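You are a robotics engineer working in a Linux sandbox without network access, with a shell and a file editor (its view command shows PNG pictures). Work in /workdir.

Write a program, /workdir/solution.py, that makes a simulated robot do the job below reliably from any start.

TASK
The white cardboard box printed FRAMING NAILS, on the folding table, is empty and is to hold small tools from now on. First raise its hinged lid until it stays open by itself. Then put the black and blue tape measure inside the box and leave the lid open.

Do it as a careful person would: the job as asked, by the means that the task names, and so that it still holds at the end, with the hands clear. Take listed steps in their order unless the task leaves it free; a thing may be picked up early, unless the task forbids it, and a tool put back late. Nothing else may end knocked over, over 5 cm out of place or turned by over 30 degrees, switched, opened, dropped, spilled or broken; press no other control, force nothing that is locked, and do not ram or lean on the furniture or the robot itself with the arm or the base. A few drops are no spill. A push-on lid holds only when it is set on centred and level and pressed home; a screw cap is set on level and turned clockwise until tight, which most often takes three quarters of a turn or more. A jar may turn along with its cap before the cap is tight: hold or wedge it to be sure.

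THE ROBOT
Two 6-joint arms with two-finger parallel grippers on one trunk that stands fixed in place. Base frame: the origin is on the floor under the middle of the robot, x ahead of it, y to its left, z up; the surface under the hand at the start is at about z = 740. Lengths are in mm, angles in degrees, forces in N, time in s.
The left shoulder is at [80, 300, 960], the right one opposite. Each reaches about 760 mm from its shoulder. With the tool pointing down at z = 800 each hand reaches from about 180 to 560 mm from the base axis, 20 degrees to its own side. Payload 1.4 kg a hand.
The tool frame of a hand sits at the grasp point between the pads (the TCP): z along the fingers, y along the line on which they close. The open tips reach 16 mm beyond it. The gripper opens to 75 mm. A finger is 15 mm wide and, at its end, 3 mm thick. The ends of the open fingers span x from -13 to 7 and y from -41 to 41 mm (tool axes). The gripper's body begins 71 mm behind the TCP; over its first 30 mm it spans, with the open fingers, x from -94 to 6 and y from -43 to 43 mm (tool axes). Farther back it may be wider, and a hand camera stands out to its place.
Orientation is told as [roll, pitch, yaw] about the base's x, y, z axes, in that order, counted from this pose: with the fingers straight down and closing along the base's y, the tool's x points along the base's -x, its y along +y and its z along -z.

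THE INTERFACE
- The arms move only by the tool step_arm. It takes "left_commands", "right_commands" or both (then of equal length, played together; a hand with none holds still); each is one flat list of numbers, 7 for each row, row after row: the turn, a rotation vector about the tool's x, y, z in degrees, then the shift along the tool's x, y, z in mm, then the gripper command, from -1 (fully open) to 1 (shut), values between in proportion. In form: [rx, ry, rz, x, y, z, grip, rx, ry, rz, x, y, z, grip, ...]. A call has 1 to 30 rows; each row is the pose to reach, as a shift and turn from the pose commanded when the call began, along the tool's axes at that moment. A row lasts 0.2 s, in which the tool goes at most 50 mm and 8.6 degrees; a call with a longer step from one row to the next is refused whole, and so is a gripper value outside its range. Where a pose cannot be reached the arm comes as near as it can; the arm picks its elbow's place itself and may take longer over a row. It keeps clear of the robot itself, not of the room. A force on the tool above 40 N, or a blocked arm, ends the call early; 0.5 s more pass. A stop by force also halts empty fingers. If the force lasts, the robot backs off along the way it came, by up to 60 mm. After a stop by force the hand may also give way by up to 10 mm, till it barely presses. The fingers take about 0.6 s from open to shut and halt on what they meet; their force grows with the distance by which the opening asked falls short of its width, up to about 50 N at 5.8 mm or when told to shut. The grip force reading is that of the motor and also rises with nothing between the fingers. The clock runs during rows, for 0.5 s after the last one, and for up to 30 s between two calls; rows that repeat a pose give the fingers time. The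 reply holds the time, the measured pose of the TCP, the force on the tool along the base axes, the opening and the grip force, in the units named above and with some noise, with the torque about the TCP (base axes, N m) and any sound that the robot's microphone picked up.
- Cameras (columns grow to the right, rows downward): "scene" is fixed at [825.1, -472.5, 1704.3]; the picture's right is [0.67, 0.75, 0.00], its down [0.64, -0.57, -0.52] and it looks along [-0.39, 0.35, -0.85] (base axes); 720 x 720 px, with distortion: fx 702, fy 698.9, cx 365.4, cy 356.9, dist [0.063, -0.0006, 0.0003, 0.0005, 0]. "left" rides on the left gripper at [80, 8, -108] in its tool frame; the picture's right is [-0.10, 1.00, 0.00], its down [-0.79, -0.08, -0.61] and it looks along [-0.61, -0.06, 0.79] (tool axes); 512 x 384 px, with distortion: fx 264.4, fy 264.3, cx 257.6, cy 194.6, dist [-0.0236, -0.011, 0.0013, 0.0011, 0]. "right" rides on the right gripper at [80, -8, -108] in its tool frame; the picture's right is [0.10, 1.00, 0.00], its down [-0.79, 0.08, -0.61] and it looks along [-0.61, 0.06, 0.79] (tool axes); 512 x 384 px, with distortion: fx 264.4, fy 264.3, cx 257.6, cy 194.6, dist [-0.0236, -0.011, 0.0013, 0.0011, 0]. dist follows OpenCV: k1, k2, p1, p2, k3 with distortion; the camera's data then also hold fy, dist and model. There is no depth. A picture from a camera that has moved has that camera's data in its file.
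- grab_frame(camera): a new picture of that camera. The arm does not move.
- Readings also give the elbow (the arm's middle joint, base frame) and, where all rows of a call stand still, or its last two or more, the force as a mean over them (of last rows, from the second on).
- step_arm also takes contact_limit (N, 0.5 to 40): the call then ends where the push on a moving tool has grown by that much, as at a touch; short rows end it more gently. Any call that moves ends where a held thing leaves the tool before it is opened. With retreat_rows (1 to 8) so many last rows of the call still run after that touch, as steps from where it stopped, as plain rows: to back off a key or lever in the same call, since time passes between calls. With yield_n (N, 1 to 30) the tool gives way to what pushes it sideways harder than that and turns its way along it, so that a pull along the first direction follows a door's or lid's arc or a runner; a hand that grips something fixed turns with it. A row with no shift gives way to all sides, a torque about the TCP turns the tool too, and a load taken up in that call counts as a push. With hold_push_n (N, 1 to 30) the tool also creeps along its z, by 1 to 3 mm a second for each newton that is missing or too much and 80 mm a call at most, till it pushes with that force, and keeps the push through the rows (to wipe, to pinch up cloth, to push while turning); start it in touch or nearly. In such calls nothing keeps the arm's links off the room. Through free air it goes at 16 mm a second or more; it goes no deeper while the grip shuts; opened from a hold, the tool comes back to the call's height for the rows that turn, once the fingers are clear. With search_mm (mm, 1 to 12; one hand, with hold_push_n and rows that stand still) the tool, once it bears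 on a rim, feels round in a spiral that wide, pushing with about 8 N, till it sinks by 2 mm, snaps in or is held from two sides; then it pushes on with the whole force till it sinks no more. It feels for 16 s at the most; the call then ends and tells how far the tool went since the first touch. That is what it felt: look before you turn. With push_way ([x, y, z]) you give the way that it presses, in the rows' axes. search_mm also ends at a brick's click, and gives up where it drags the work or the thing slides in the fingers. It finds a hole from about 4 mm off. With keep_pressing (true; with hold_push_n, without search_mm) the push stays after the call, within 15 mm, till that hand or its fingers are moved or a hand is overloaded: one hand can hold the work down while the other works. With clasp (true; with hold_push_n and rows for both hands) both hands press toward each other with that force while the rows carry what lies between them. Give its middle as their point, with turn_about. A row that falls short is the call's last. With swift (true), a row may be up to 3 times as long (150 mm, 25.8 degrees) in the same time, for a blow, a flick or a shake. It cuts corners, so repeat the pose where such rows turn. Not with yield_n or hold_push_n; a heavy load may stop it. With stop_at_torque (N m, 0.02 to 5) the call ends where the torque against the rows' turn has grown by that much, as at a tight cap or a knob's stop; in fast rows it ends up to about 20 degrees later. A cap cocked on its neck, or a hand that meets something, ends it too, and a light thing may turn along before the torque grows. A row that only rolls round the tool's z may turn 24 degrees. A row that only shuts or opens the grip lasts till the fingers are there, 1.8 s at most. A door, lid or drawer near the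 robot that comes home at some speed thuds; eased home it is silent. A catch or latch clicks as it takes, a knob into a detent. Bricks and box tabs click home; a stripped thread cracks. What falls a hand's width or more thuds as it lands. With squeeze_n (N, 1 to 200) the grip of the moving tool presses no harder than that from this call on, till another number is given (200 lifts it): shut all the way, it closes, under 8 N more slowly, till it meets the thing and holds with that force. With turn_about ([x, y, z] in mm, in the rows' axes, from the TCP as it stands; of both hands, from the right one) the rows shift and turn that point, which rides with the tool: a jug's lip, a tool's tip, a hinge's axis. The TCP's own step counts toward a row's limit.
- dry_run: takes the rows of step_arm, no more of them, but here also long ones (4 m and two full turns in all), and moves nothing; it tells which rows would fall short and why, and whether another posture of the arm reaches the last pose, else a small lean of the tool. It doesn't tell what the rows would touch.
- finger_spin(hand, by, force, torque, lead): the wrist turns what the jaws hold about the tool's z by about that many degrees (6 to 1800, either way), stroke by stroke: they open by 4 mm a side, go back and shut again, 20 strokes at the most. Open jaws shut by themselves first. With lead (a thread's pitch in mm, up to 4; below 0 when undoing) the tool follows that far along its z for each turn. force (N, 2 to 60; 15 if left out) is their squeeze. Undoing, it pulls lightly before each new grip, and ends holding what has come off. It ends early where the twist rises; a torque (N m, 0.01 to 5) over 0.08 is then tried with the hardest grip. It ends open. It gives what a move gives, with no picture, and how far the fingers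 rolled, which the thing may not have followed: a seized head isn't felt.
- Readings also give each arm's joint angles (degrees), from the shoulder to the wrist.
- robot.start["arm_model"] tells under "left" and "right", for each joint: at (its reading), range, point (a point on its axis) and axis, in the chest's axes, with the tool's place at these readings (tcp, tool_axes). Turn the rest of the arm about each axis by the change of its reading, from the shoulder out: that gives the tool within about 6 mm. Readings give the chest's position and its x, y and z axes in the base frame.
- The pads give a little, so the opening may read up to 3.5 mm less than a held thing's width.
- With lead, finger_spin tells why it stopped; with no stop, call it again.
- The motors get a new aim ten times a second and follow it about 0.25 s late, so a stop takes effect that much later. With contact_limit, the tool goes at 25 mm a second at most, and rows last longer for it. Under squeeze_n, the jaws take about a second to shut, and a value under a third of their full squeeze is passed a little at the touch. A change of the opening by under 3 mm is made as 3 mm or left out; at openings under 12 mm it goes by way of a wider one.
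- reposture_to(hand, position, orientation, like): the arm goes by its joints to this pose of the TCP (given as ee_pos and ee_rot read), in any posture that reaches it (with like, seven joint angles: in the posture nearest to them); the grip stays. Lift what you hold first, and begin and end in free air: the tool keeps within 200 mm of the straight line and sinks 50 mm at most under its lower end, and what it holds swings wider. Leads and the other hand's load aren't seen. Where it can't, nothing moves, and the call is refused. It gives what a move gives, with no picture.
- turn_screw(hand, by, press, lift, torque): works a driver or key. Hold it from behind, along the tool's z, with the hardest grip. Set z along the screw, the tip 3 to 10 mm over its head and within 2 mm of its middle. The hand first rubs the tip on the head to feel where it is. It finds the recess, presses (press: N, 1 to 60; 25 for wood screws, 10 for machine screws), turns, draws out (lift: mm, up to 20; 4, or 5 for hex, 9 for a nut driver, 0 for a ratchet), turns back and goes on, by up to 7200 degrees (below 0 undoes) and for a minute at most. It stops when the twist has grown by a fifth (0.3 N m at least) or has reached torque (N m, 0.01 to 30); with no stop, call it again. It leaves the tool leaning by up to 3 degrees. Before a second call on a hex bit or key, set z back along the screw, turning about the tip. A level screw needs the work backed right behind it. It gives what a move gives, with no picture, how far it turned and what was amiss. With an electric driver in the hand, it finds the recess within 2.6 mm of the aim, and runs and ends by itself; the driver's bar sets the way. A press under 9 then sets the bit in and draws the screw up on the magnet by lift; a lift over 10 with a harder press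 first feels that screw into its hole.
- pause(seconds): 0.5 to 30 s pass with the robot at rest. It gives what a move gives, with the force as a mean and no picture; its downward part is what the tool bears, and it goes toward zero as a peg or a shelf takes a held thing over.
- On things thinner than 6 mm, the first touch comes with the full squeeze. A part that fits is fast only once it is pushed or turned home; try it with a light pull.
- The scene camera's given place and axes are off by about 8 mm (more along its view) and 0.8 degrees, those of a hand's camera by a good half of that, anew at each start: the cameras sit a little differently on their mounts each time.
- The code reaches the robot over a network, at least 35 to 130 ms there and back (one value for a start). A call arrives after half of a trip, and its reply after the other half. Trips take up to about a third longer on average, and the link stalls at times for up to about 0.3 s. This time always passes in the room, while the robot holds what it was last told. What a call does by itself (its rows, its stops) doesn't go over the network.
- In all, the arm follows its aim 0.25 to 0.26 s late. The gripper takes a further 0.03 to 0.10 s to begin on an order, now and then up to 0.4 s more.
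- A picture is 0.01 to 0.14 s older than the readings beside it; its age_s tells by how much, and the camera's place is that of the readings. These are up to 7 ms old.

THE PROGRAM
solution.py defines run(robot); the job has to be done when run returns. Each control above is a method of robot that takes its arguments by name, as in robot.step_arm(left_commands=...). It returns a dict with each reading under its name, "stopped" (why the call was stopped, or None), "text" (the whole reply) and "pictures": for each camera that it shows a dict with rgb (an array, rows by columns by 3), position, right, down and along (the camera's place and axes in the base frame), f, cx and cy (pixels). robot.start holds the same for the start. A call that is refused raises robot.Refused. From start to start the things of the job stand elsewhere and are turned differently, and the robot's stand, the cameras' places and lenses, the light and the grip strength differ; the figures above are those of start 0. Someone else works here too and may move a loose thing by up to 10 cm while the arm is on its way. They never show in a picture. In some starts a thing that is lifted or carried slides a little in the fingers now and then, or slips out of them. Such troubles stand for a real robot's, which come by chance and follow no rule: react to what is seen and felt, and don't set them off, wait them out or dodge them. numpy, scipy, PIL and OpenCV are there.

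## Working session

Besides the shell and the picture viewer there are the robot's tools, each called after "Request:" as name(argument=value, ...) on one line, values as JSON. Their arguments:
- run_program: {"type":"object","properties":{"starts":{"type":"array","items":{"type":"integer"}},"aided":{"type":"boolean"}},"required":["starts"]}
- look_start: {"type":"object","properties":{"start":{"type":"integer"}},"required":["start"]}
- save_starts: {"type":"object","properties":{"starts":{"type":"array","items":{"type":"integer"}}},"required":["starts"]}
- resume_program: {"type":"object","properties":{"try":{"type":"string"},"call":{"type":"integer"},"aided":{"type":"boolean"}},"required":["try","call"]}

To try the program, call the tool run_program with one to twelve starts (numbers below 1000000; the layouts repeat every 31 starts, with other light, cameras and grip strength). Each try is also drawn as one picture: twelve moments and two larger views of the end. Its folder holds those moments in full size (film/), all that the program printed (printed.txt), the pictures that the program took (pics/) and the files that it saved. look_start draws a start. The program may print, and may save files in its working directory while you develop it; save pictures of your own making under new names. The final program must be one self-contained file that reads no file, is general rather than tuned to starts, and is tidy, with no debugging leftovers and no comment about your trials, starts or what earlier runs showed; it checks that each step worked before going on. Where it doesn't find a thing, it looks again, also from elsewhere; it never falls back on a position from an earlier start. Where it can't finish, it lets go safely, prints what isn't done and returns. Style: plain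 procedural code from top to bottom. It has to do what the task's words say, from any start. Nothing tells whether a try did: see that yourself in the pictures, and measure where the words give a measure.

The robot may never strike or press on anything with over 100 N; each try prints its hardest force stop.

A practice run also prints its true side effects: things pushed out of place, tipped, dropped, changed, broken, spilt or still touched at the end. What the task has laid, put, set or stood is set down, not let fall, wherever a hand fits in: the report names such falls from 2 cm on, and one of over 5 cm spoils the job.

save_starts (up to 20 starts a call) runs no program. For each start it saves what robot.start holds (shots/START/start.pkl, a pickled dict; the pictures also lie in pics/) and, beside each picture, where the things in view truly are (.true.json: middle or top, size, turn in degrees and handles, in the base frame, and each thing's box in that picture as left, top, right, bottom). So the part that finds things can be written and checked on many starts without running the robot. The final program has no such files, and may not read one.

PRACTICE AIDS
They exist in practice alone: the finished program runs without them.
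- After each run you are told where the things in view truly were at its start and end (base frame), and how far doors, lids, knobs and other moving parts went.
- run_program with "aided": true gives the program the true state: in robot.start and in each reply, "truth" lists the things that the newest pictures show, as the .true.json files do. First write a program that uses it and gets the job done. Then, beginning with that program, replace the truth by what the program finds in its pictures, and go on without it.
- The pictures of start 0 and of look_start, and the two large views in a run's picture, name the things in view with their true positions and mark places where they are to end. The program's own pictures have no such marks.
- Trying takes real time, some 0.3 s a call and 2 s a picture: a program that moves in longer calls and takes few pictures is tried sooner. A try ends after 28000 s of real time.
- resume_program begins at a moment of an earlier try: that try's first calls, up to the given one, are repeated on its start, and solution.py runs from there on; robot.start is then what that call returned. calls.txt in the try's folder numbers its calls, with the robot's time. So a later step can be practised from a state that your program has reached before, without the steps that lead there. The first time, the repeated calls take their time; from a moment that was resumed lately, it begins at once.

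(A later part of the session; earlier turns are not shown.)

Request:
run_program(starts=[0,6,23], aided=true)

```text
start 0: the program ran to its end; ended at 35 s after 25 calls; force stops 0; side effects: none; picture: runs/006_start0/film.png
truly, at the start (base frame, mm): framing nail box lid middle [573.0, -246.0, 826.0], turned to -0.0 degrees (shut 0.0, open 125.0); tape measure middle [433.0, 71.0, 773.0], turned -180.0 degrees; battery charger middle [375.0, 470.0, 779.0], turned 98.0 degrees; framing nail box middle [572.0, -245.0, 782.0], turned 24.0 degrees; hammer middle [565.0, 120.0, 756.0], turned 94.0 degrees; battery pack middle [539.0, 503.0, 766.0], turned 110.0 degrees; blue water beaker middle [675.0, 140.0, 870.0], turned 90.0 degrees; ear defenders middle [690.0, 450.0, 781.0], turned 170.0 degrees; black tool case lid middle [618.0, -655.0, 933.0], turned to -0.0 degrees (shut 0.0, open 115.0); black tool case middle [615.0, -655.0, 832.0], turned 87.0 degrees
truly, at the end (base frame, mm): framing nail box lid middle [519.0, -124.0, 901.0], turned to 110.1 degrees (shut 0.0, open 125.0); tape measure middle [433.0, 71.0, 773.0], turned -180.0 degrees; framing nail box inside top [560.0, -225.0, 743.0], turned 22.0 degrees; battery charger middle [375.0, 470.0, 779.0], turned 98.0 degrees; battery pack middle [539.0, 503.0, 766.0], turned 110.0 degrees; black tool case lid middle [618.0, -655.0, 933.0], turned to -0.0 degrees (shut 0.0, open 115.0)
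truly, parts that move: framing nail box lid turns from 0 (shut) to 125 (open) degrees: -0 at the start, -0 to 110.1 on the way, 110.1 at the end; black tool case lid turns from 0 (shut) to 115 (open) degrees: -0 at the start, -0 to -0 on the way, -0 at the end; short lag screw tub lid turns from 0 (shut) to 115 (open) degrees: -0 at the start, -0 to -0 on the way, -0 at the end; long lag screw tub lid turns from 0 (shut) to 115 (open) degrees: -0 at the start, -0 to -0 on the way, -0 at the end
  4.3 right park True  | lid -0 shift [0. 0. 0.] 0 tape [433.0, 71.0, 773.0] -180.0 1
  7.4 left park True  | lid -0 shift [0. 0. 0.] 0 tape [433.0, 71.0, 773.0] -180.0 1
  0.0 right plan 3.6 head -60 tilt 50 [ 0.7 15.3 17.2 28.2  1.2]  | lid -0 shift [0. 0. 0.] 0 tape [433.0, 71.0, 773.0] -180.0 1
 13.9 right travel True  | lid -0 shift [0. 0. 0.] 0 tape [433.0, 71.0, 773.0] -180.0 1
  0.0 right look n=61 dp=[-1.9 -0.3 -0.3] dr=[ 0.8  3.8 -0.4]  | lid -0 shift [0. 0. 0.] 0 tape [433.0, 71.0, 773.0] -180.0 1
  0.0 right above n=49 dp=[-2.5  3.3  0.1] dr=[1.4 3.8 0.1]  | lid -0 shift [0. 0. 0.] 0 tape [433.0, 71.0, 773.0] -180.0 1
  0.0 right outside no fit  | lid -0 shift [0. 0. 0.] 0 tape [433.0, 71.0, 773.0] -180.0 1
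 20.7 right under err [-0.4  1.3  0.5]  | lid -0 shift [0. 0. 0.] 0 tape [433.0, 71.0, 773.0] -180.0 1
 22.2 right arc 17 err [ 1.8 -0.7 -3.2]  | lid 11 shift [-0. -1.  0.] 0 tape [433.0, 71.0, 773.0] -180.0 1
 24.2 right arc 42 err [-0.9  3.5  4.3]  | lid 36 shift [-1. -6.  0.] -1 tape [433.0, 71.0, 773.0] -180.0 1
 26.0 right arc 68 err [ 0.3 -3.7  4. ]  | lid 59 shift [ -0. -23.   0.] -2 tape [433.0, 71.0, 773.0] -180.0 1
 27.7 right arc 94 err [-0.9  1.7 -1.6]  | lid 82 shift [ -0. -23.   0.] -2 tape [433.0, 71.0, 773.0] -180.0 1
 29.5 right arc 119 err [-0.2 -0.   0.6]  | lid 110 shift [ -0. -23.   0.] -2 tape [433.0, 71.0, 773.0] -180.0 1
 30.5 right off  | lid 110 shift [ -0. -23.   0.] -2 tape [433.0, 71.0, 773.0] -180.0 1
 35.3 right park True  | lid 110 shift [ -0. -23.   0.] -2 tape [433.0, 71.0, 773.0] -180.0 1

start 6: the program ran to its end; ended at 36 s after 25 calls; force stops 0; side effects: nail box was pushed out of place; picture: runs/006_start6/film.png
truly, at the start (base frame, mm): framing nail box lid middle [540.0, -157.0, 826.0], turned to -0.0 degrees (shut 0.0, open 125.0); tape measure middle [390.0, 203.0, 773.0], turned 49.0 degrees; hammer middle [565.0, 170.0, 756.0], turned 94.0 degrees; framing nail box middle [539.0, -156.0, 782.0], turned 49.0 degrees; battery charger middle [375.0, 520.0, 779.0], turned 98.0 degrees; blue water beaker middle [675.0, 190.0, 870.0], turned 90.0 degrees; battery pack middle [539.0, 553.0, 766.0], turned 110.0 degrees; black tool case lid middle [618.0, -605.0, 933.0], turned to -0.0 degrees (shut 0.0, open 115.0); black tool case middle [615.0, -605.0, 832.0], turned 87.0 degrees; ear defenders middle [690.0, 500.0, 781.0], turned 170.0 degrees
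truly, at the end (base frame, mm): framing nail box lid middle [475.0, -168.0, 826.0], turned to -0.0 degrees (shut 0.0, open 125.0); tape measure middle [390.0, 203.0, 773.0], turned 49.0 degrees; battery charger middle [375.0, 520.0, 779.0], turned 98.0 degrees; black tool case lid middle [618.0, -605.0, 933.0], turned to -0.0 degrees (shut 0.0, open 115.0); battery pack middle [539.0, 553.0, 766.0], turned 110.0 degrees
truly, parts that move: framing nail box lid turns from 0 (shut) to 125 (open) degrees: -0 at the start, -0 to -0 on the way, -0 at the end; black tool case lid turns from 0 (shut) to 115 (open) degrees: -0 at the start, -0 to -0 on the way, -0 at the end; short lag screw tub lid turns from 0 (shut) to 115 (open) degrees: -0 at the start, -0 to -0 on the way, -0 at the end; long lag screw tub lid turns from 0 (shut) to 115 (open) degrees: -0 at the start, -0 to -0 on the way, -0 at the end
  4.2 right park True  | lid -0 shift [0. 0. 0.] 0 tape [390.0, 203.0, 773.0] 49.0 1
  7.3 left park True  | lid -0 shift [0. 0. 0.] 0 tape [390.0, 203.0, 773.0] 49.0 1
  0.0 right plan 3.6 head -70 tilt 60 [ 0.2 12.1 14.3 27.5  1.3]  | lid -0 shift [0. 0. 0.] 0 tape [390.0, 203.0, 773.0] 49.0 1
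 13.5 right travel True  | lid -0 shift [0. 0. 0.] 0 tape [390.0, 203.0, 773.0] 49.0 1
  0.0 right look n=65 dp=[ 3.7 -7.9  7.1] dr=[-1.3  1.9 -4.4]  | lid -0 shift [0. 0. 0.] 0 tape [390.0, 203.0, 773.0] 49.0 1
  0.0 right above n=19 dp=[ 2.4 -9.5  4.3] dr=[-0.9  3.1 -3.2]  | lid -0 shift [-2.  2.  0.] 0 tape [390.0, 203.0, 773.0] 49.0 1
  0.0 right outside no fit  | lid -0 shift [ 86. -34.   0.] 26 tape [390.0, 203.0, 773.0] 49.0 1
 21.1 right under err [2.  5.7 1.1]  | lid -0 shift [ 86. -34.   0.] 26 tape [390.0, 203.0, 773.0] 49.0 1
 22.7 right arc 17 err [ 1.4 -0.9 -4. ]  | lid -0 shift [ 86. -34.   0.] 26 tape [390.0, 203.0, 773.0] 49.0 1
 24.7 right arc 42 err [-0.2  0.5  5.7]  | lid -0 shift [ 86. -34.   0.] 26 tape [390.0, 203.0, 773.0] 49.0 1
 26.4 right arc 68 err [ 0.6 -2.1  0.8]  | lid -0 shift [ 86. -34.   0.] 26 tape [390.0, 203.0, 773.0] 49.0 1
 28.2 right arc 94 err [-1.7  2.2  0.5]  | lid -0 shift [ 86. -34.   0.] 26 tape [390.0, 203.0, 773.0] 49.0 1
 29.9 right arc 119 err [-0.2 -1.3 -0.7]  | lid -0 shift [ 86. -34.   0.] 26 tape [390.0, 203.0, 773.0] 49.0 1
 31.1 right off  | lid -0 shift [ 86. -34.   0.] 26 tape [390.0, 203.0, 773.0] 49.0 1
 36.0 right park True  | lid -0 shift [ 86. -34.   0.] 26 tape [390.0, 203.0, 773.0] 49.0 1

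start 23: the program ran to its end; ended at 40 s after 25 calls; force stops 0; side effects: none; picture: runs/006_start23/film.png
truly, at the start (base frame, mm): framing nail box lid middle [585.0, -124.0, 826.0], turned to -0.0 degrees (shut 0.0, open 125.0); tape measure middle [436.0, 313.0, 773.0], turned -82.0 degrees; hammer middle [565.0, 270.0, 756.0], turned 94.0 degrees; blue water beaker middle [675.0, 290.0, 870.0], turned 90.0 degrees; framing nail box middle [584.0, -125.0, 782.0], turned 142.0 degrees; black tool case lid middle [618.0, -505.0, 933.0], turned to -0.0 degrees (shut 0.0, open 115.0); black tool case middle [615.0, -505.0, 832.0], turned 87.0 degrees; battery charger middle [375.0, 620.0, 779.0], turned 98.0 degrees; battery pack middle [539.0, 653.0, 766.0], turned 110.0 degrees; spirit level middle [750.0, -500.0, 854.0], turned 91.0 degrees; level rest block middle [750.0, -505.0, 784.0], turned 91.0 degrees
truly, at the end (base frame, mm): framing nail box lid middle [507.0, -227.0, 902.0], turned to 108.3 degrees (shut 0.0, open 125.0); tape measure middle [436.0, 313.0, 773.0], turned -82.0 degrees; framing nail box inside top [571.0, -142.0, 743.0], turned 143.0 degrees; battery charger middle [375.0, 620.0, 779.0], turned 98.0 degrees; black tool case lid middle [618.0, -505.0, 933.0], turned to -0.0 degrees (shut 0.0, open 115.0); black tool case middle [615.0, -505.0, 832.0], turned 87.0 degrees; battery pack middle [539.0, 653.0, 766.0], turned 110.0 degrees; hammer middle [565.0, 270.0, 756.0], turned 94.0 degrees
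truly, parts that move: framing nail box lid turns from 0 (shut) to 125 (open) degrees: -0 at the start, -0 to 108.3 on the way, 108.3 at the end; black tool case lid turns from 0 (shut) to 115 (open) degrees: -0 at the start, -0 to -0 on the way, -0 at the end; short lag screw tub lid turns from 0 (shut) to 115 (open) degrees: -0 at the start, -0 to -0 on the way, -0 at the end; long lag screw tub lid turns from 0 (shut) to 115 (open) degrees: -0 at the start, -0 to -0 on the way, -0 at the end
  4.3 right park True  | lid -0 shift [0. 0. 0.] 0 tape [436.0, 313.0, 773.0] -82.0 1
  7.4 left park True  | lid -0 shift [0. 0. 0.] 0 tape [436.0, 313.0, 773.0] -82.0 1
  0.0 left plan 4.0 head 70 tilt 60 [ 0.2  9.4 14.3 27.5  1.4]  | lid -0 shift [0. 0. 0.] 0 tape [436.0, 313.0, 773.0] -82.0 1
 17.0 left travel True  | lid -0 shift [0. 0. 0.] 0 tape [436.0, 313.0, 773.0] -82.0 1
  0.0 left look n=72 dp=[-2.1  0.9  2.3] dr=[-0.5 -1.  -2.3]  | lid -0 shift [0. 0. 0.] 0 tape [436.0, 313.0, 773.0] -82.0 1
  0.0 left above n=29 dp=[-6.3  1.1  2.3] dr=[-0.  -1.4 -2.6]  | lid -0 shift [0. 0. 0.] 0 tape [436.0, 313.0, 773.0] -82.0 1
  0.0 left outside no fit  | lid -0 shift [0. 0. 0.] 0 tape [436.0, 313.0, 773.0] -82.0 1
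 22.9 left under err [ -5.    0.9 -16.6]  | lid -0 shift [0. 0. 0.] 0 tape [436.0, 313.0, 773.0] -82.0 1
 24.7 left arc 17 err [ 1.1  2.2 -4.4]  | lid 8 shift [-0. -1.  0.] 0 tape [436.0, 313.0, 773.0] -82.0 1
 26.7 left arc 42 err [1.9 2.1 5.3]  | lid 35 shift [ 0. -9.  0.] 0 tape [436.0, 313.0, 773.0] -82.0 1
 28.5 left arc 68 err [ 0.3 -2.2  1.3]  | lid 59 shift [  1. -21.   0.] 1 tape [436.0, 313.0, 773.0] -82.0 1
 30.3 left arc 94 err [-0.7 -0.7  2.8]  | lid 84 shift [  1. -21.   0.] 1 tape [436.0, 313.0, 773.0] -82.0 1
 32.1 left arc 119 err [-2.4  0.3 18.7]  | lid 108 shift [  2. -22.   0.] 1 tape [436.0, 313.0, 773.0] -82.0 1
 33.1 left off  | lid 108 shift [  2. -22.   0.] 1 tape [436.0, 313.0, 773.0] -82.0 1
 40.0 left park True  | lid 108 shift [  2. -22.   0.] 1 tape [436.0, 313.0, 773.0] -82.0 1
```

```bash
cd /workdir; ls; ls dev dev/src runs; wc -l dev/src/*.py dev/*.py; cat dev/src/a_head.py | cut -c1-220
```

```text
dev
pics
runs
shots
solution.py
start0
dev:
common.py
dbg.py
e1.py
e2.py
e3.py
e4.py
feas.py
harness.py
kin.py
lib0.py
lid.npy
mktpl.py
print_b64.txt
sheet0.png
sheet1.png
sheet2.png
src
summ.py
t1.py
t2.py
tpl_raw.pkl
z.png
z.py

dev/src:
a_head.py
b_vis.py
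c_tape.py
d_plan.py
e_move.py

runs:
003_start2
004_start2
005_start2
006_start0
006_start23
006_start6
   72 dev/src/a_head.py
  150 dev/src/b_vis.py
    1 dev/src/c_tape.py
  251 dev/src/d_plan.py
   85 dev/src/e_move.py
   20 dev/common.py
   18 dev/dbg.py
   23 dev/e1.py
   19 dev/e2.py
   12 dev/e3.py
   54 dev/e4.py
   41 dev/feas.py
   33 dev/harness.py
   34 dev/kin.py
   56 dev/lib0.py
   65 dev/mktpl.py
   21 dev/summ.py
   20 dev/t1.py
    9 dev/t2.py
   16 dev/z.py
 1000 total
"""Open the FRAMING NAILS box by the tab of its lid and set the tape measure down inside it.

Lengths are in mm and angles in degrees. A pose is a position and a matrix whose columns are its axes.
"""
import base64
import itertools
import zlib

import cv2
import numpy as np
from scipy.ndimage import map_coordinates
from scipy.optimize import least_squares, minimize
from scipy.spatial.transform import Rotation

X, Y, Z = np.eye(3)
HANDS = ('right', 'left')
TABLE = 740.0

# The box. Its frame sits in the middle of the hinge: x along it, y toward the tab, z up.
BOX_HALF_LENGTH, BOX_DEPTH, BOX_HEIGHT, BOX_FLOOR = 117.5, 161.0, 85.0, 3.0
TAB_HALF_WIDTH, TAB_END = 25.0, 175.0
LID_THICKNESS = 2.0
LID_AIM, LID_OPEN_ENOUGH, LID_STOP = 119.0, 104.0, 125.0
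# The lettering on the lid, one bit for each square millimetre.
LETTERING_BITS = (
    'eNrtWDtuHSEUHYQUurCBSGwkCttKYc0Quci2RnLhMluYyIVbpNdgiXADA5e/Yvs5UlKYxm/OGy6Hc7/Py/K+/r/1aYEB'
    'WwkcPbZRMAN2C87/IeCXTZi8g9NgwFzCxAPAHt4PIGJ3wMIhMmAqYvwOqA7fBWyPGHtwNBzMA5ZYEXAynEcDppNBAJE5'
    'INMNOHKQ+KVwDLENMeYoYvkiiyVoZry5p6Crp/iZNli0wxolvyRsrzARr44aROx8EA3Gz02yeIujINJljKEg+WpRJdNd'
    'gySPkfpqyWPN1TbEjjF0ZljtYly1i1kiXbsYCbYujgRZ6+KTzOl2Ux2I8WZ7X79g7c+4Flmb4a1yXq9gr4gbCKY7NUkC'
    'i+kV5Gb5Oiro1mWioL5WQTl67NytRrGkurLK+BQW+g0KDgQljAQFzEhPsFk0y9lrcJi/TbCPNz7BnhNTjxgxkxdnabBO'
    'sO21WVxfqGdfx2BdlnIM8nuwfQyKx/O8ppOIS8psVQiKp4jJI9XIYM9GDtymGhkOtNvJgcLCkAs9RFRpO7KCRCeVhCkK'
    'esDFrCoKZhdv+zq4WBg5xCB1mSDLwsGPvQp+lXYcZbPDHRMXT7pQW+k+YDMbY5DAJAbl0Ek6l/UksFB/7gLDnBo0mIt2'
    'j9qgTnZVvZUmu32SNNUBCcoqZDLBKt5yq6OFPcl7+KTeFM3b+J9kGPKuywxV1ykY47En+IrUnqWxnNRBMXExVyNBto8E'
    'WddJ2nHL5fezqkm2dh5ML7atLn6sywytXFwiJJ4nmpLCToJNSfFPNnaZoiBNh4QvTNeLg3o3JUkUzlxrJmiyAkXBPbuI'
    'd9NMOIT3CspRwXAI0ZNOYv7QSd64Nj1piW+ZZmatzoxppQbMTzM342Slh1Cmk5b4YoLTaYbNp5n9Wk3hJ96YHhWZkyBT'
    'pQAjQWF4vhEq6H+H5PjFQi3ge2mJ93CJ2GO+Jf9mkrqXMg8eNsXnr2Ee9Pe2sp8HrTTMdPOgYZbYliCx1OaEQILWd0bZ'
    'dZLVt2eh+lIkFe/kFUrsrCuSfOe5GZPURZmmB0WCNlr2VJZMcE2WIeLxwGR5O0r/E7fRstReCDzw4jAWKXSF2hsj0Bdq'
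    'dw4gbQx6npvqXOxLghiSRC0f8+9s9v6/hn+1fgO4OVaR')
LETTERING = np.unpackbits(np.frombuffer(zlib.decompress(base64.b64decode(LETTERING_BITS)), np.uint8))
LETTERING = cv2.GaussianBlur(LETTERING[:235 * 161].reshape(235, 161).T.astype(np.float32), (0, 0), 0.9)


def turn(axis, degrees):
    """Rotation matrices about a unit axis, one for each angle."""
    angle = np.radians(np.asarray(degrees, float))[..., None, None]
    cross = np.cross(np.eye(3), axis)
    return np.eye(3) + np.sin(angle) * cross + (1 - np.cos(angle)) * (cross @ cross)


def inverse(axes):
    return np.swapaxes(axes, -1, -2)


def angle_between(a, b):
    return np.degrees(np.arccos(np.clip(((a * b).sum((-1, -2)) - 1) / 2, -1, 1)))


def grid(*ranges):
    return np.array(list(itertools.product(*ranges)), float)


def box_axes(box):
    return turn(Z, box['yaw'])


def lid_axes(box):
    return turn(Z, box['yaw']) @ turn(X, box['lid'])


def box_middle(box):
    return box['at'] + box_axes(box) @ [0, BOX_DEPTH / 2, 0]
```

```bash
cd /workdir/dev; cat src/b_vis.py src/c_tape.py
```

```text
# ---------------------------------------------------------------- pictures

def camera_axes(picture):
    return np.array([picture['right'], picture['down'], picture['along']], float).T


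def project(picture, points):
    """Pixels of base-frame points; points behind the camera land far outside the picture."""
    local = (points - picture['position']) @ camera_axes(picture)
    depth = np.maximum(local[..., 2], 1e-3)
    x, y = local[..., 0] / depth, local[..., 1] / depth
    k1, k2, p1, p2, k3 = picture.get('dist', np.zeros(5))
    r2 = np.minimum(x * x + y * y, 2.0)
    gain = 1 + r2 * (k1 + r2 * (k2 + r2 * k3))
    u = (x * gain + np.clip(2 * p1 * x * y + p2 * (r2 + 2 * x * x), -1, 1)) * picture['f']
    v = (y * gain + np.clip(2 * p2 * x * y + p1 * (r2 + 2 * y * y), -1, 1)) * picture.get('fy', picture['f'])
    return np.clip(np.stack([u + picture['cx'], v + picture['cy']], -1), -9000, 9000)


def point_at_height(picture, pixels, height):
    """Where the lines of sight through the pixels meet a level plane."""
    lens = np.array([[picture['f'], 0, picture['cx']], [0, picture.get('fy', picture['f']), picture['cy']], [0, 0, 1]])
    flat = cv2.undistortPoints(np.reshape(pixels, (-1, 1, 2)).astype(float), lens,
                               np.asarray(picture.get('dist', np.zeros(5)), float))[:, 0]
    rays = np.c_[flat, np.ones(len(flat))] @ camera_axes(picture).T
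    reach = (height - picture['position'][2]) / np.minimum(rays[:, 2:], -1e-3)
    return (picture['position'] + rays * reach).reshape(np.shape(pixels)[:-1] + (3,))


def in_picture(picture, pixels, margin=0):
    rows, columns = picture['rgb'].shape[:2]
    return ((pixels >= margin) & (pixels <= [columns - 1 - margin, rows - 1 - margin])).all(-1)


def sample(image, pixels):
    return map_coordinates(image, [pixels[..., 1], pixels[..., 0]], order=1, mode='constant')


def ink_on_plane(picture, origin, axes, xs, ys):
    """The picture laid flat on a plane, as how much darker each spot is than the paper round it."""
    x, y = np.meshgrid(xs, ys)
    pixels = project(picture, origin + x[..., None] * axes[:, 0] + y[..., None] * axes[:, 1]).astype(np.float32)
    flat = cv2.remap(picture['rgb'][..., 0].astype(np.float32), pixels, None, cv2.INTER_LINEAR)
    size = 2 * int(7 / (xs[1] - xs[0])) + 1
    paper = cv2.morphologyEx(flat, cv2.MORPH_CLOSE, cv2.getStructuringElement(cv2.MORPH_ELLIPSE, (size, size)))
    return (paper - flat) / (paper + 8)


def correlate(image, pattern):
    """Normalised correlation at every shift, which blank parts of the image cannot win."""
    pattern = pattern - pattern.mean()
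    flat = np.full_like(pattern, 1 / pattern.size)
    spread = cv2.matchTemplate(image * image, flat, cv2.TM_CCORR) - cv2.matchTemplate(image, flat, cv2.TM_CCORR) ** 2
    return cv2.matchTemplate(image, pattern, cv2.TM_CCORR) / (pattern.size * pattern.std() * np.sqrt(spread + 0.002))


# ---------------------------------------------------------------- the lid's lettering

def search_lettering(picture, near, span, yaws, lid=0.0):
    """The box whose lid, raised by the given angle, matches the picture best within span of a point."""
    small = cv2.resize(LETTERING[:160, :234], None, fx=0.5, fy=0.5, interpolation=cv2.INTER_AREA)
    steps = np.arange(-span - 120, span + 121, 2.0)
    ink = ink_on_plane(picture, [near[0], near[1], TABLE + BOX_HEIGHT + LID_THICKNESS], np.eye(3), steps, steps)
    ink = cv2.GaussianBlur(ink, (0, 0), 1.0)
    best = (-1, None)
    for yaw in yaws:
        warp = cv2.getRotationMatrix2D((58.5, 40.0), -yaw, 1) + [[0, 0, 1.5], [0, 0, 20]]
        pattern = cv2.GaussianBlur(cv2.warpAffine(small, warp, (121, 121)), (0, 0), 1.0)
        _, score, _, (column, row) = cv2.minMaxLoc(correlate(ink, pattern))
        if score > best[0]:
            middle = np.array([near[0] + steps[column + 60], near[1] + steps[row + 60], TABLE + BOX_HEIGHT])
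            best = (score, {'at': middle - turn(Z, yaw) @ [0, BOX_DEPTH / 2, 0], 'yaw': float(yaw), 'lid': 0.0})
    return best[1]


def lettering_marks():
    """Spots of the lettering (column, row) that have edges both ways, so that they can be found again."""
    strength = cv2.cornerMinEigenVal(LETTERING, 19)
    marks = [(c, r) for c in range(27, 210, 10) for r in (28, 40, 53, 92, 108, 124)]
    return np.array([m for m in marks if strength[m[1], m[0]] > 0.12 * strength.max()])


MARKS = lettering_marks()
MARK_POINTS = np.c_[MARKS + 0.5 - [BOX_HALF_LENGTH, 0], np.full(len(MARKS), LID_THICKNESS)]


def match_marks(picture, origin, axes, span, half):
    """The marks that are found within span of where the lid's pose puts them, and their pixels."""
    pad = span + half
    xs, ys = np.arange(-pad, 235 + pad) + 0.5 - BOX_HALF_LENGTH, np.arange(-pad, 161 + pad) + 0.5
    ink = ink_on_plane(picture, origin + axes[:, 2] * LID_THICKNESS, axes, xs, ys)
    found, seen = [], []
    for point, (column, row) in zip(MARK_POINTS, MARKS):
        window = ink[row:row + 2 * pad + 1, column:column + 2 * pad + 1]
        patch = LETTERING[row - half:row + half + 1, column - half:column + half + 1]
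        scores = correlate(window, patch)
        _, score, _, (u, v) = cv2.minMaxLoc(scores)
        if score > 0.6 and 0 < u < 2 * span and 0 < v < 2 * span:
            peak = [(a - c) / (2 * (a + c - 2 * score) - 1e-6)
                    for a, c in (scores[v, [u - 1, u + 1]], scores[[v - 1, v + 1], u])]
            found.append(point)
            seen.append(point + [u - span + peak[0], v - span + peak[1], 0])
    return np.reshape(found, (-1, 3)), project(picture, origin + np.reshape(seen, (-1, 3)) @ axes.T)


def fit_lettering(picture, origin, axes, span):
    """The pose of the lid as this camera sees it, from a rough one, and how many marks agree with it."""
    start_origin, start_axes, eye = origin, axes, np.asarray(picture['position'])

    def moved(change):
        swing = Rotation.from_rotvec(change[:3], degrees=True).as_matrix()
        return eye + swing @ (start_origin - eye) + change[3:], swing @ start_axes

    def misses(change):
        at, turned = moved(change)
        return project(picture, at + points @ turned.T) - pixels

    change = np.zeros(6)
    for reach, half in ((span, 20), (15, 16), (7, 12), (4, 12)):
        points, pixels = match_marks(picture, origin, axes, reach, half)
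        if len(points) >= 5 and reach > 10:
            seen = point_on_lid(picture, pixels, origin, axes).astype(np.float32)
            agree = cv2.estimateAffine2D(points[:, :2].astype(np.float32), seen, ransacReprojThreshold=3.0)[1][:, 0] > 0
            points, pixels = points[agree], pixels[agree]
        if len(points) < 5:
            return 0, origin, axes
        change = least_squares(lambda c: np.r_[misses(c).ravel(), c[:3] / 8, c[3:] / 60], change, loss='soft_l1').x
        origin, axes = moved(change)
    return int((np.linalg.norm(misses(change), axis=1) < 1.2).sum()), origin, axes


def read_lid_from_hand(picture, box):
    """Like fit_lettering, for a hand's camera, whose aim is known only within some degrees."""
    eye, best = np.asarray(picture['position']), (0, None, None)
    for lean in ([0, 0, 0], [4, 0, 0], [-4, 0, 0], [0, 4, 0], [0, -4, 0]):
        swing = Rotation.from_rotvec(lean, degrees=True).as_matrix()
        fit = fit_lettering(picture, eye + swing @ (box['at'] - eye), swing @ lid_axes(box), 40)
        best = max(best, fit, key=lambda f: f[0])
        if best[0] >= 35:
            break
    return best


def point_on_lid(picture, pixels, origin, axes):
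    """Lid coordinates of pixels."""
    local = dict(picture, position=(picture['position'] - origin) @ axes,
                 **{name: np.asarray(picture[name]) @ axes for name in ('right', 'down', 'along')})
    return point_at_height(local, pixels, LID_THICKNESS)[..., :2]

TAPE_HALF = np.array([36.0, 16.0, 33.5])
```

```bash
cd /workdir/dev; cat src/d_plan.py
```

```text
# ---------------------------------------------------------------- the arms

DOWN = np.diag([-1.0, 1.0, -1.0])
SHOULDERS = {'left': np.array([60.0, 300.0, 960.0]), 'right': np.array([60.0, -300.0, 960.0])}
SHOULDER_OFFSET, UPPER_ARM, FOREARM, WRIST_LINK, FOREARM_CRANK = 20.0, 264.0, 252.3, 73.8, 13.8
WRIST_CENTRE = np.array([-43.2, 0.0, -166.8])
JOINT_LOW = np.array([-140, -88, 2, -88, -88, -118])
JOINT_HIGH = np.array([140, 118, 175, 88, 88, 118])
FULL_OPENING = 75.0
FINGERTIP = np.array([0.0, 0.0, 16.0])

# Balls (x, y, z, radius) that cover the hand, in the tool frame; a finger's y counts from its pad.
FINGER_BALLS = np.array([[-2, 1, 10, 7], [-7, 2, -2, 11], [-6, 6, -19, 12], [-25, 3, -17, 10], [-9, 12, -40, 16],
                         [-38, 10, -39, 14], [-9, 16, -56, 16], [-45, 16, -57, 16], [-78, 16, -55, 16]], float)
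BODY_BALLS = np.array([[-17, 26, -78, 23], [-17, -26, -78, 23], [-70, 26, -78, 25], [-70, -26, -78, 25],
                       [-43, 0, -105, 33], [-43, 0, -140, 32], [-43, 0, -170, 34],
                       [5, 0, -118, 10], [25, 0, -118, 10], [45, 0, -118, 10], [65, 0, -119, 11], [92, 0, -121, 23]], float)
FINGER_COUNT = 2 * len(FINGER_BALLS)
CAMERA_BALLS = slice(FINGER_COUNT + 8, FINGER_COUNT + len(BODY_BALLS))
WRIST_BALLS = slice(FINGER_COUNT + len(BODY_BALLS), FINGER_COUNT + len(BODY_BALLS) + 5)


def joints_for(hand, position, axes):
    """Joint angles for tool poses, and how many degrees of room the tightest joint has left."""
    wrist = position + axes @ WRIST_CENTRE - SHOULDERS[hand]
    swing = np.arctan2(wrist[..., 1], wrist[..., 0])
    local = inverse(turn(Z, np.degrees(swing))) @ axes
    side = np.arcsin(np.clip(local[..., 1, 2], -1, 1))
    pitch = np.arctan2(local[..., 0, 2], local[..., 2, 2]) % (2 * np.pi)
    roll = np.arctan2(local[..., 1, 0], local[..., 1, 1])
    out = np.hypot(wrist[..., 0], wrist[..., 1]) - SHOULDER_OFFSET - WRIST_LINK * np.sin(pitch)
    up = wrist[..., 2] - WRIST_LINK * np.cos(pitch)
    bend = np.arccos(np.clip((out ** 2 + up ** 2 - UPPER_ARM ** 2 - FOREARM ** 2) / (2 * UPPER_ARM * FOREARM), -1, 1))
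    lean = np.arctan2(out, up) - np.arctan2(FOREARM * np.sin(bend), UPPER_ARM + FOREARM * np.cos(bend))
    joints = np.degrees(np.stack([swing, lean, bend, pitch - lean - bend, side, roll], -1))
    joints += [0, 0, FOREARM_CRANK, -FOREARM_CRANK, 0, 0]
    stretch_left = (UPPER_ARM + FOREARM - np.hypot(out, up)) / 2
    return joints, np.minimum(np.minimum(joints - JOINT_LOW, JOINT_HIGH - joints).min(-1), stretch_left)


def arm_frames(hand, joints):
    """The tool's pose at the joint angles, and the centres of balls that cover the arm behind the hand."""
    swing = turn(Z, joints[..., 0])
    pitches = np.cumsum(joints[..., 1:4], -1) - [0, FOREARM_CRANK, 0]
    upper, fore, link = (swing @ turn(Y, pitches[..., k]) for k in range(3))
    shoulder = SHOULDERS[hand] + SHOULDER_OFFSET * swing[..., 0]
    elbow = shoulder + UPPER_ARM * upper[..., 2]
    knuckle = elbow + FOREARM * fore[..., 2]
    wrist = knuckle + WRIST_LINK * link[..., 2]
    axes = link @ turn(-X, joints[..., 4]) @ turn(Z, joints[..., 5])
    centres = [wrist - 62 * link[..., 0], knuckle] + [knuckle + (elbow - knuckle) * k / 5 for k in range(1, 6)]
    return wrist - axes @ WRIST_CENTRE, axes, np.stack(centres, -2)


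def arm_balls(hand, joints, opening, held=()):
    """Centres and radii of balls that cover the fingers, the hand, the arm and what is held, in that order."""
    position, axes, arm = arm_frames(hand, joints)
    finger = FINGER_BALLS + [0, opening / 2, 0, 0]
    tool = np.vstack([finger, finger * [1, -1, 1, 1], BODY_BALLS, np.reshape(held, (-1, 4))])
    centres = position[..., None, :] + tool[:, :3] @ inverse(axes)
    cut = FINGER_COUNT + len(BODY_BALLS)
    return (np.concatenate([centres[..., :cut, :], arm, centres[..., cut:, :]], -2),
            np.r_[tool[:cut, 3], 38, 48, np.full(5, 44), tool[cut:, 3]])


# ---------------------------------------------------------------- what is in the way

def block(middle, half, axes=np.eye(3), rounding=0.0):
    return np.asarray(middle, float), axes, np.asarray(half, float), rounding


def wall_blocks(box):
    axes, low = box_axes(box), -BOX_HEIGHT / 2
    ends = [block(box['at'] + axes @ [x, BOX_DEPTH / 2, low], [1.5, BOX_DEPTH / 2, -low], axes)
            for x in (1.5 - BOX_HALF_LENGTH, BOX_HALF_LENGTH - 1.5)]
    return ends + [block(box['at'] + axes @ [0, y, low], [BOX_HALF_LENGTH, 1.5, -low], axes) for y in (1.5, BOX_DEPTH - 1.5)]


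def lid_blocks(box):
    axes = lid_axes(box)
    return [block(box['at'] + axes @ [0, reach / 2, 1], [half, reach / 2, 1], axes)
            for half, reach in ((BOX_HALF_LENGTH, BOX_DEPTH), (TAB_HALF_WIDTH, TAB_END))]


def tape_blocks(tape):
    return [block(tape['at'], TAPE_HALF - 10, tape['axes'], 10)] if tape else []


def room_blocks(world, hand):
    """The robot's stand, its other arm and the tall things on the table."""
    other = HANDS[1 - HANDS.index(hand)]
    centres, radii = arm_balls(other, joints_for(other, *world['pose'][other])[0], FULL_OPENING)
    coarse = [4, 13, FINGER_COUNT + 4, CAMERA_BALLS.stop - 1, WRIST_BALLS.start, WRIST_BALLS.start + 1, -4, -2]
    stand = [block([0, 0, 865], [125, 420, 30]), block([0, 0, 1200], [0, 0, 400], rounding=35)]
    return stand + [block(centres[k], [0, 0, 0], rounding=radii[k] + 35) for k in coarse] + world['tall']


def gaps(centres, radii, blocks):
    """How far each ball is from the nearest block."""
    nearest = np.full(centres.shape[:-1], 1e3)
    for middle, axes, half, rounding in blocks:
        outside = np.maximum(np.abs((centres - middle) @ axes) - half, 0)
        nearest = np.minimum(nearest, np.sqrt(np.einsum('...i,...i', outside, outside)) - rounding)
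    return nearest - radii


def clearance(centres, radii, blocks, skip_fingers=False):
    """The least gap between an arm and the blocks, the low things on the table, or its own camera."""
    gap = gaps(centres, radii, blocks)
    hand = slice(FINGER_COUNT, WRIST_BALLS.stop)
    gap[..., hand] = np.minimum(gap[..., hand], centres[..., hand, 2] - radii[hand] - TABLE - LOW_CLUTTER)
    between = np.linalg.norm(centres[..., CAMERA_BALLS, None, :] - centres[..., None, WRIST_BALLS, :], axis=-1)
    own = (between - radii[CAMERA_BALLS, None] - radii[WRIST_BALLS]).min((-1, -2))
    return np.minimum(gap[..., FINGER_COUNT if skip_fingers else 0:].min(-1), 3 * own)


LOW_CLUTTER = 30.0


def shortfall(value, least, plenty):
    """A cost that is 0 where the value is plenty, 1 where it is just enough, and rises steeply below that."""
    lack = np.maximum(plenty - value, 0) / (plenty - least)
    return lack ** 2 + 100 * (lack > 1)


def plan_way(world, hand, goal, opening, blocks, held=()):
    """Joint angles along a way from the hand's present pose to the goal that keeps clear, or None."""
    start = joints_for(hand, *world['pose'][hand])[0]
    chance = np.random.default_rng(0)
    scatter = chance.normal(size=(400, 2, 6)) * np.linspace(0, 1, 400)[:, None, None] * [22, 22, 22, 30, 25, 25]
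    along = chance.uniform(0, 0.4, (400, 2, 1)) * [[1], [-1]] + [[0], [1]]
    vias = np.clip(start + (goal - start) * along + scatter, JOINT_LOW + [8, 8, 35, 8, 8, 8], JOINT_HIGH - 8)
    corners = np.concatenate([np.tile(start, (400, 1, 1)), vias, np.tile(goal, (400, 1, 1))], 1)
    share = np.linspace(0, 1, 12, endpoint=False)[:, None]
    ways = (corners[:, :-1, None] * (1 - share) + corners[:, 1:, None] * share).reshape(400, -1, 6)
    ways = np.concatenate([ways, corners[:, -1:]], 1)
    centres, radii = arm_balls(hand, ways, opening, held)
    gap = np.minimum(clearance(centres, radii, blocks), (centres[..., 2] - radii).min(-1) - TABLE - LOW_CLUTTER)
    travelled = np.cumsum(np.linalg.norm(np.diff(centres, axis=1, prepend=centres[:, :1]), axis=-1).max(-1), 1)
    left = travelled[:, -1:] - travelled
    wanted = np.minimum(60, np.minimum(gap[:, :1] + 0.4 * travelled, gap[:, -1:] + 0.4 * left))
    cost = travelled[:, -1] / 400 + (np.maximum(wanted - gap, 0).max(1) / 15) ** 2
    cost += 100 * (gap < np.minimum(wanted - 4, 15)).any(1)
    return ways[cost.argmin()] if cost.min() < 100 else None


# ---------------------------------------------------------------- planning the lid

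def shut_finger_skin():
    """Points on the outside of the shut fingers, from their tip."""
    back = np.arange(0, 75, 2.0)
    flare = np.interp(back, [0, 6, 16, 43, 56, 61], [-9, -13, -22, -43, -65, -90])
    half = np.interp(back, [0, 11, 35, 56, 66], [3, 8, 16, 25, 30])
    return np.array([[x, side * y, -b] for b, f, h in zip(back, flare, half) for side in (1, -1)
                     for x, y in ((6, h), (6, h / 3), ((6 + f) / 2, h), (f, 0.6 * h))])


SKIN = shut_finger_skin()


def depth_under_lid(axes, reach, aside=0.0):
    """How far under the lid the fingertip is when the fingers touch it; axes and reach are the lid's."""
    skin = SKIN @ inverse(axes)
    x, y = np.abs(skin[..., 0] + aside), skin[..., 1] + reach[..., None]
    under = ((x < TAB_HALF_WIDTH) & (y < TAB_END)) | ((x < BOX_HALF_LENGTH) & (y < BOX_DEPTH))
    return np.where(under, skin[..., 2], -100).max(-1)


def hooking_ways(box):
    """Ways to raise the lid with the shut fingertips under its tab, in the box's frame.

    Gives the tool's axes, its places (outside, under the tab, along the arc, backed off), the lid's
    angle at each place, and a cost that grows where the finger is steep or has little hold.
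    """
    heading, tilt, roll = grid(range(-90, 91, 10), range(30, 81, 10), range(-180, 180, 10)).T
    axes = turn(Z, heading - 90) @ turn(-Y, tilt) @ DOWN @ turn(Z, roll)
    skin = SKIN @ inverse(axes)
    first = BOX_DEPTH + 1 - np.where(skin[..., 2] < 45, skin[..., 1], 100).min(-1)

    def reach(angle):
        return first + (145 - first) * np.clip((angle - 30) / 40, 0, 1)

    on_lid, start = turn(X, box['lid']).T @ axes, reach(box['lid'])
    depth = depth_under_lid(on_lid, start)
    slope = np.hypot((depth - depth_under_lid(on_lid, start + 8)) / 8,
                     (depth_under_lid(on_lid, start, 6) - depth_under_lid(on_lid, start, -6)) / 12)
    hold = sum(depth_under_lid(on_lid, start + miss) > -50 for miss in range(1, 15))
    cost = shortfall(-slope, -1.8, -0.5) + shortfall(-depth, -40, -15) + shortfall(hold, 9, 13)
    axes, first, cost = axes[cost < 100], first[cost < 100], cost[cost < 100]
    angles = np.linspace(box['lid'], LID_AIM, int(np.ceil((LID_AIM - box['lid']) / 9)) + 1)
    arc = [np.c_[0 * first, reach(a), -depth_under_lid(turn(X, a).T @ axes, reach(a))] @ turn(X, a).T for a in angles]
    under = arc[0] - 10 * turn(X, angles[0])[:, 2]
    tips = [under + 25 * turn(X, angles[0])[:, 1], under] + arc + [arc[-1] - 45 * turn(X, LID_AIM)[:, 2]]
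    return axes, np.stack(tips, 1) - (axes @ FINGERTIP)[:, None], np.r_[angles[0], angles[0], angles, LID_AIM], cost


def marks_in_view(world, hand, position, axes, box):
    """How well the hand's camera, with the fingers shut, would see the lettering from these poses."""
    camera = world['mount'][hand]
    lid = lid_axes(box)
    points = (box['at'] + MARK_POINTS @ lid.T - position[..., None, :]) @ axes
    rays = points - camera['position']
    rays /= np.linalg.norm(rays, axis=-1, keepdims=True)
    seen = in_picture(camera, project(camera, points), 30)
    for ball in np.vstack([FINGER_BALLS, FINGER_BALLS * [1, -1, 1, 1], BODY_BALLS[:4]]):
        seen &= np.linalg.norm(np.cross(rays, ball[:3] - camera['position']), axis=-1) > ball[3] + 4
    facing = -np.einsum('...mi,...i->...m', rays, lid[:, 2] @ axes)
    return (seen * np.clip((facing - 0.3) / 0.3, 0, 1)).sum(-1)


def plan_look_at_lid(world, hand, outside, axes, blocks):
    """A pose near the start of the hooking from which the hand's camera reads the lettering well."""
    box = world['box']
    up, back, inward, dip = grid((50, 80, 110, 140), (0, 40, 80), (0, 40, 80), (0, 15, 30)).T
    lid = lid_axes(box)
    level = np.cross(axes[:, 2], -Z)
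    looks = turn(level / np.linalg.norm(level), dip) @ axes
    places = outside + up[:, None] * Z - back[:, None] * axes[:, 2] - inward[:, None] * lid[:, 1]
    joints, room = joints_for(hand, places, looks)
    cost = 3 * shortfall(marks_in_view(world, hand, places, looks, box), 10, 45) + shortfall(room, 5, 12)
    cost += shortfall(clearance(*arm_balls(hand, joints, 0), blocks), 20, 40)
    cost += np.linalg.norm(places - outside, axis=1) / 150 + dip / 40
    return cost.min(), (places[cost.argmin()], looks[cost.argmin()])


def plan_lid(world):
    """The hand, the pose to look from and the way of the tool that raise the lid best, or None."""
    box = world['box']
    axes, places, angles, cost = hooking_ways(box)
    tool_axes, tool_places = box_axes(box) @ axes, box['at'] + places @ box_axes(box).T
    plans = []
    for hand in HANDS:
        joints, room = joints_for(hand, tool_places, np.repeat(tool_axes[:, None], len(angles), 1))
        good = np.flatnonzero(room.min(1) > 5)
        centres, radii = arm_balls(hand, joints[good], 0)
        around = room_blocks(world, hand) + tape_blocks(world['tape'])
        near_box = np.min([clearance(centres[:, k], radii, wall_blocks(box) + lid_blocks(dict(box, lid=angle)), True)
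                           for k, angle in enumerate(angles)], 0)
        total = cost[good] + shortfall(room[good].min(1), 5, 16) + 2 * shortfall(near_box, 8, 30)
        total += 2 * shortfall(clearance(centres, radii, around).min(1), 15, 60)
        for k in np.argsort(total)[:8]:
            way = good[k]
            look_cost, look = plan_look_at_lid(world, hand, tool_places[way, 0], tool_axes[way],
                                               around + wall_blocks(box) + lid_blocks(box))
            plans.append({'cost': total[k] + look_cost, 'hand': hand, 'look': look, 'axes': axes[way],
                          'places': places[way], 'angles': angles[:],
                          'dbg': (cost[way], room[way].min(), near_box[k], clearance(centres[k], radii, around).min(), look_cost)})
    best = min(plans, key=lambda plan: plan['cost'], default=None)
    return best if best and best['cost'] < 100 else None
```

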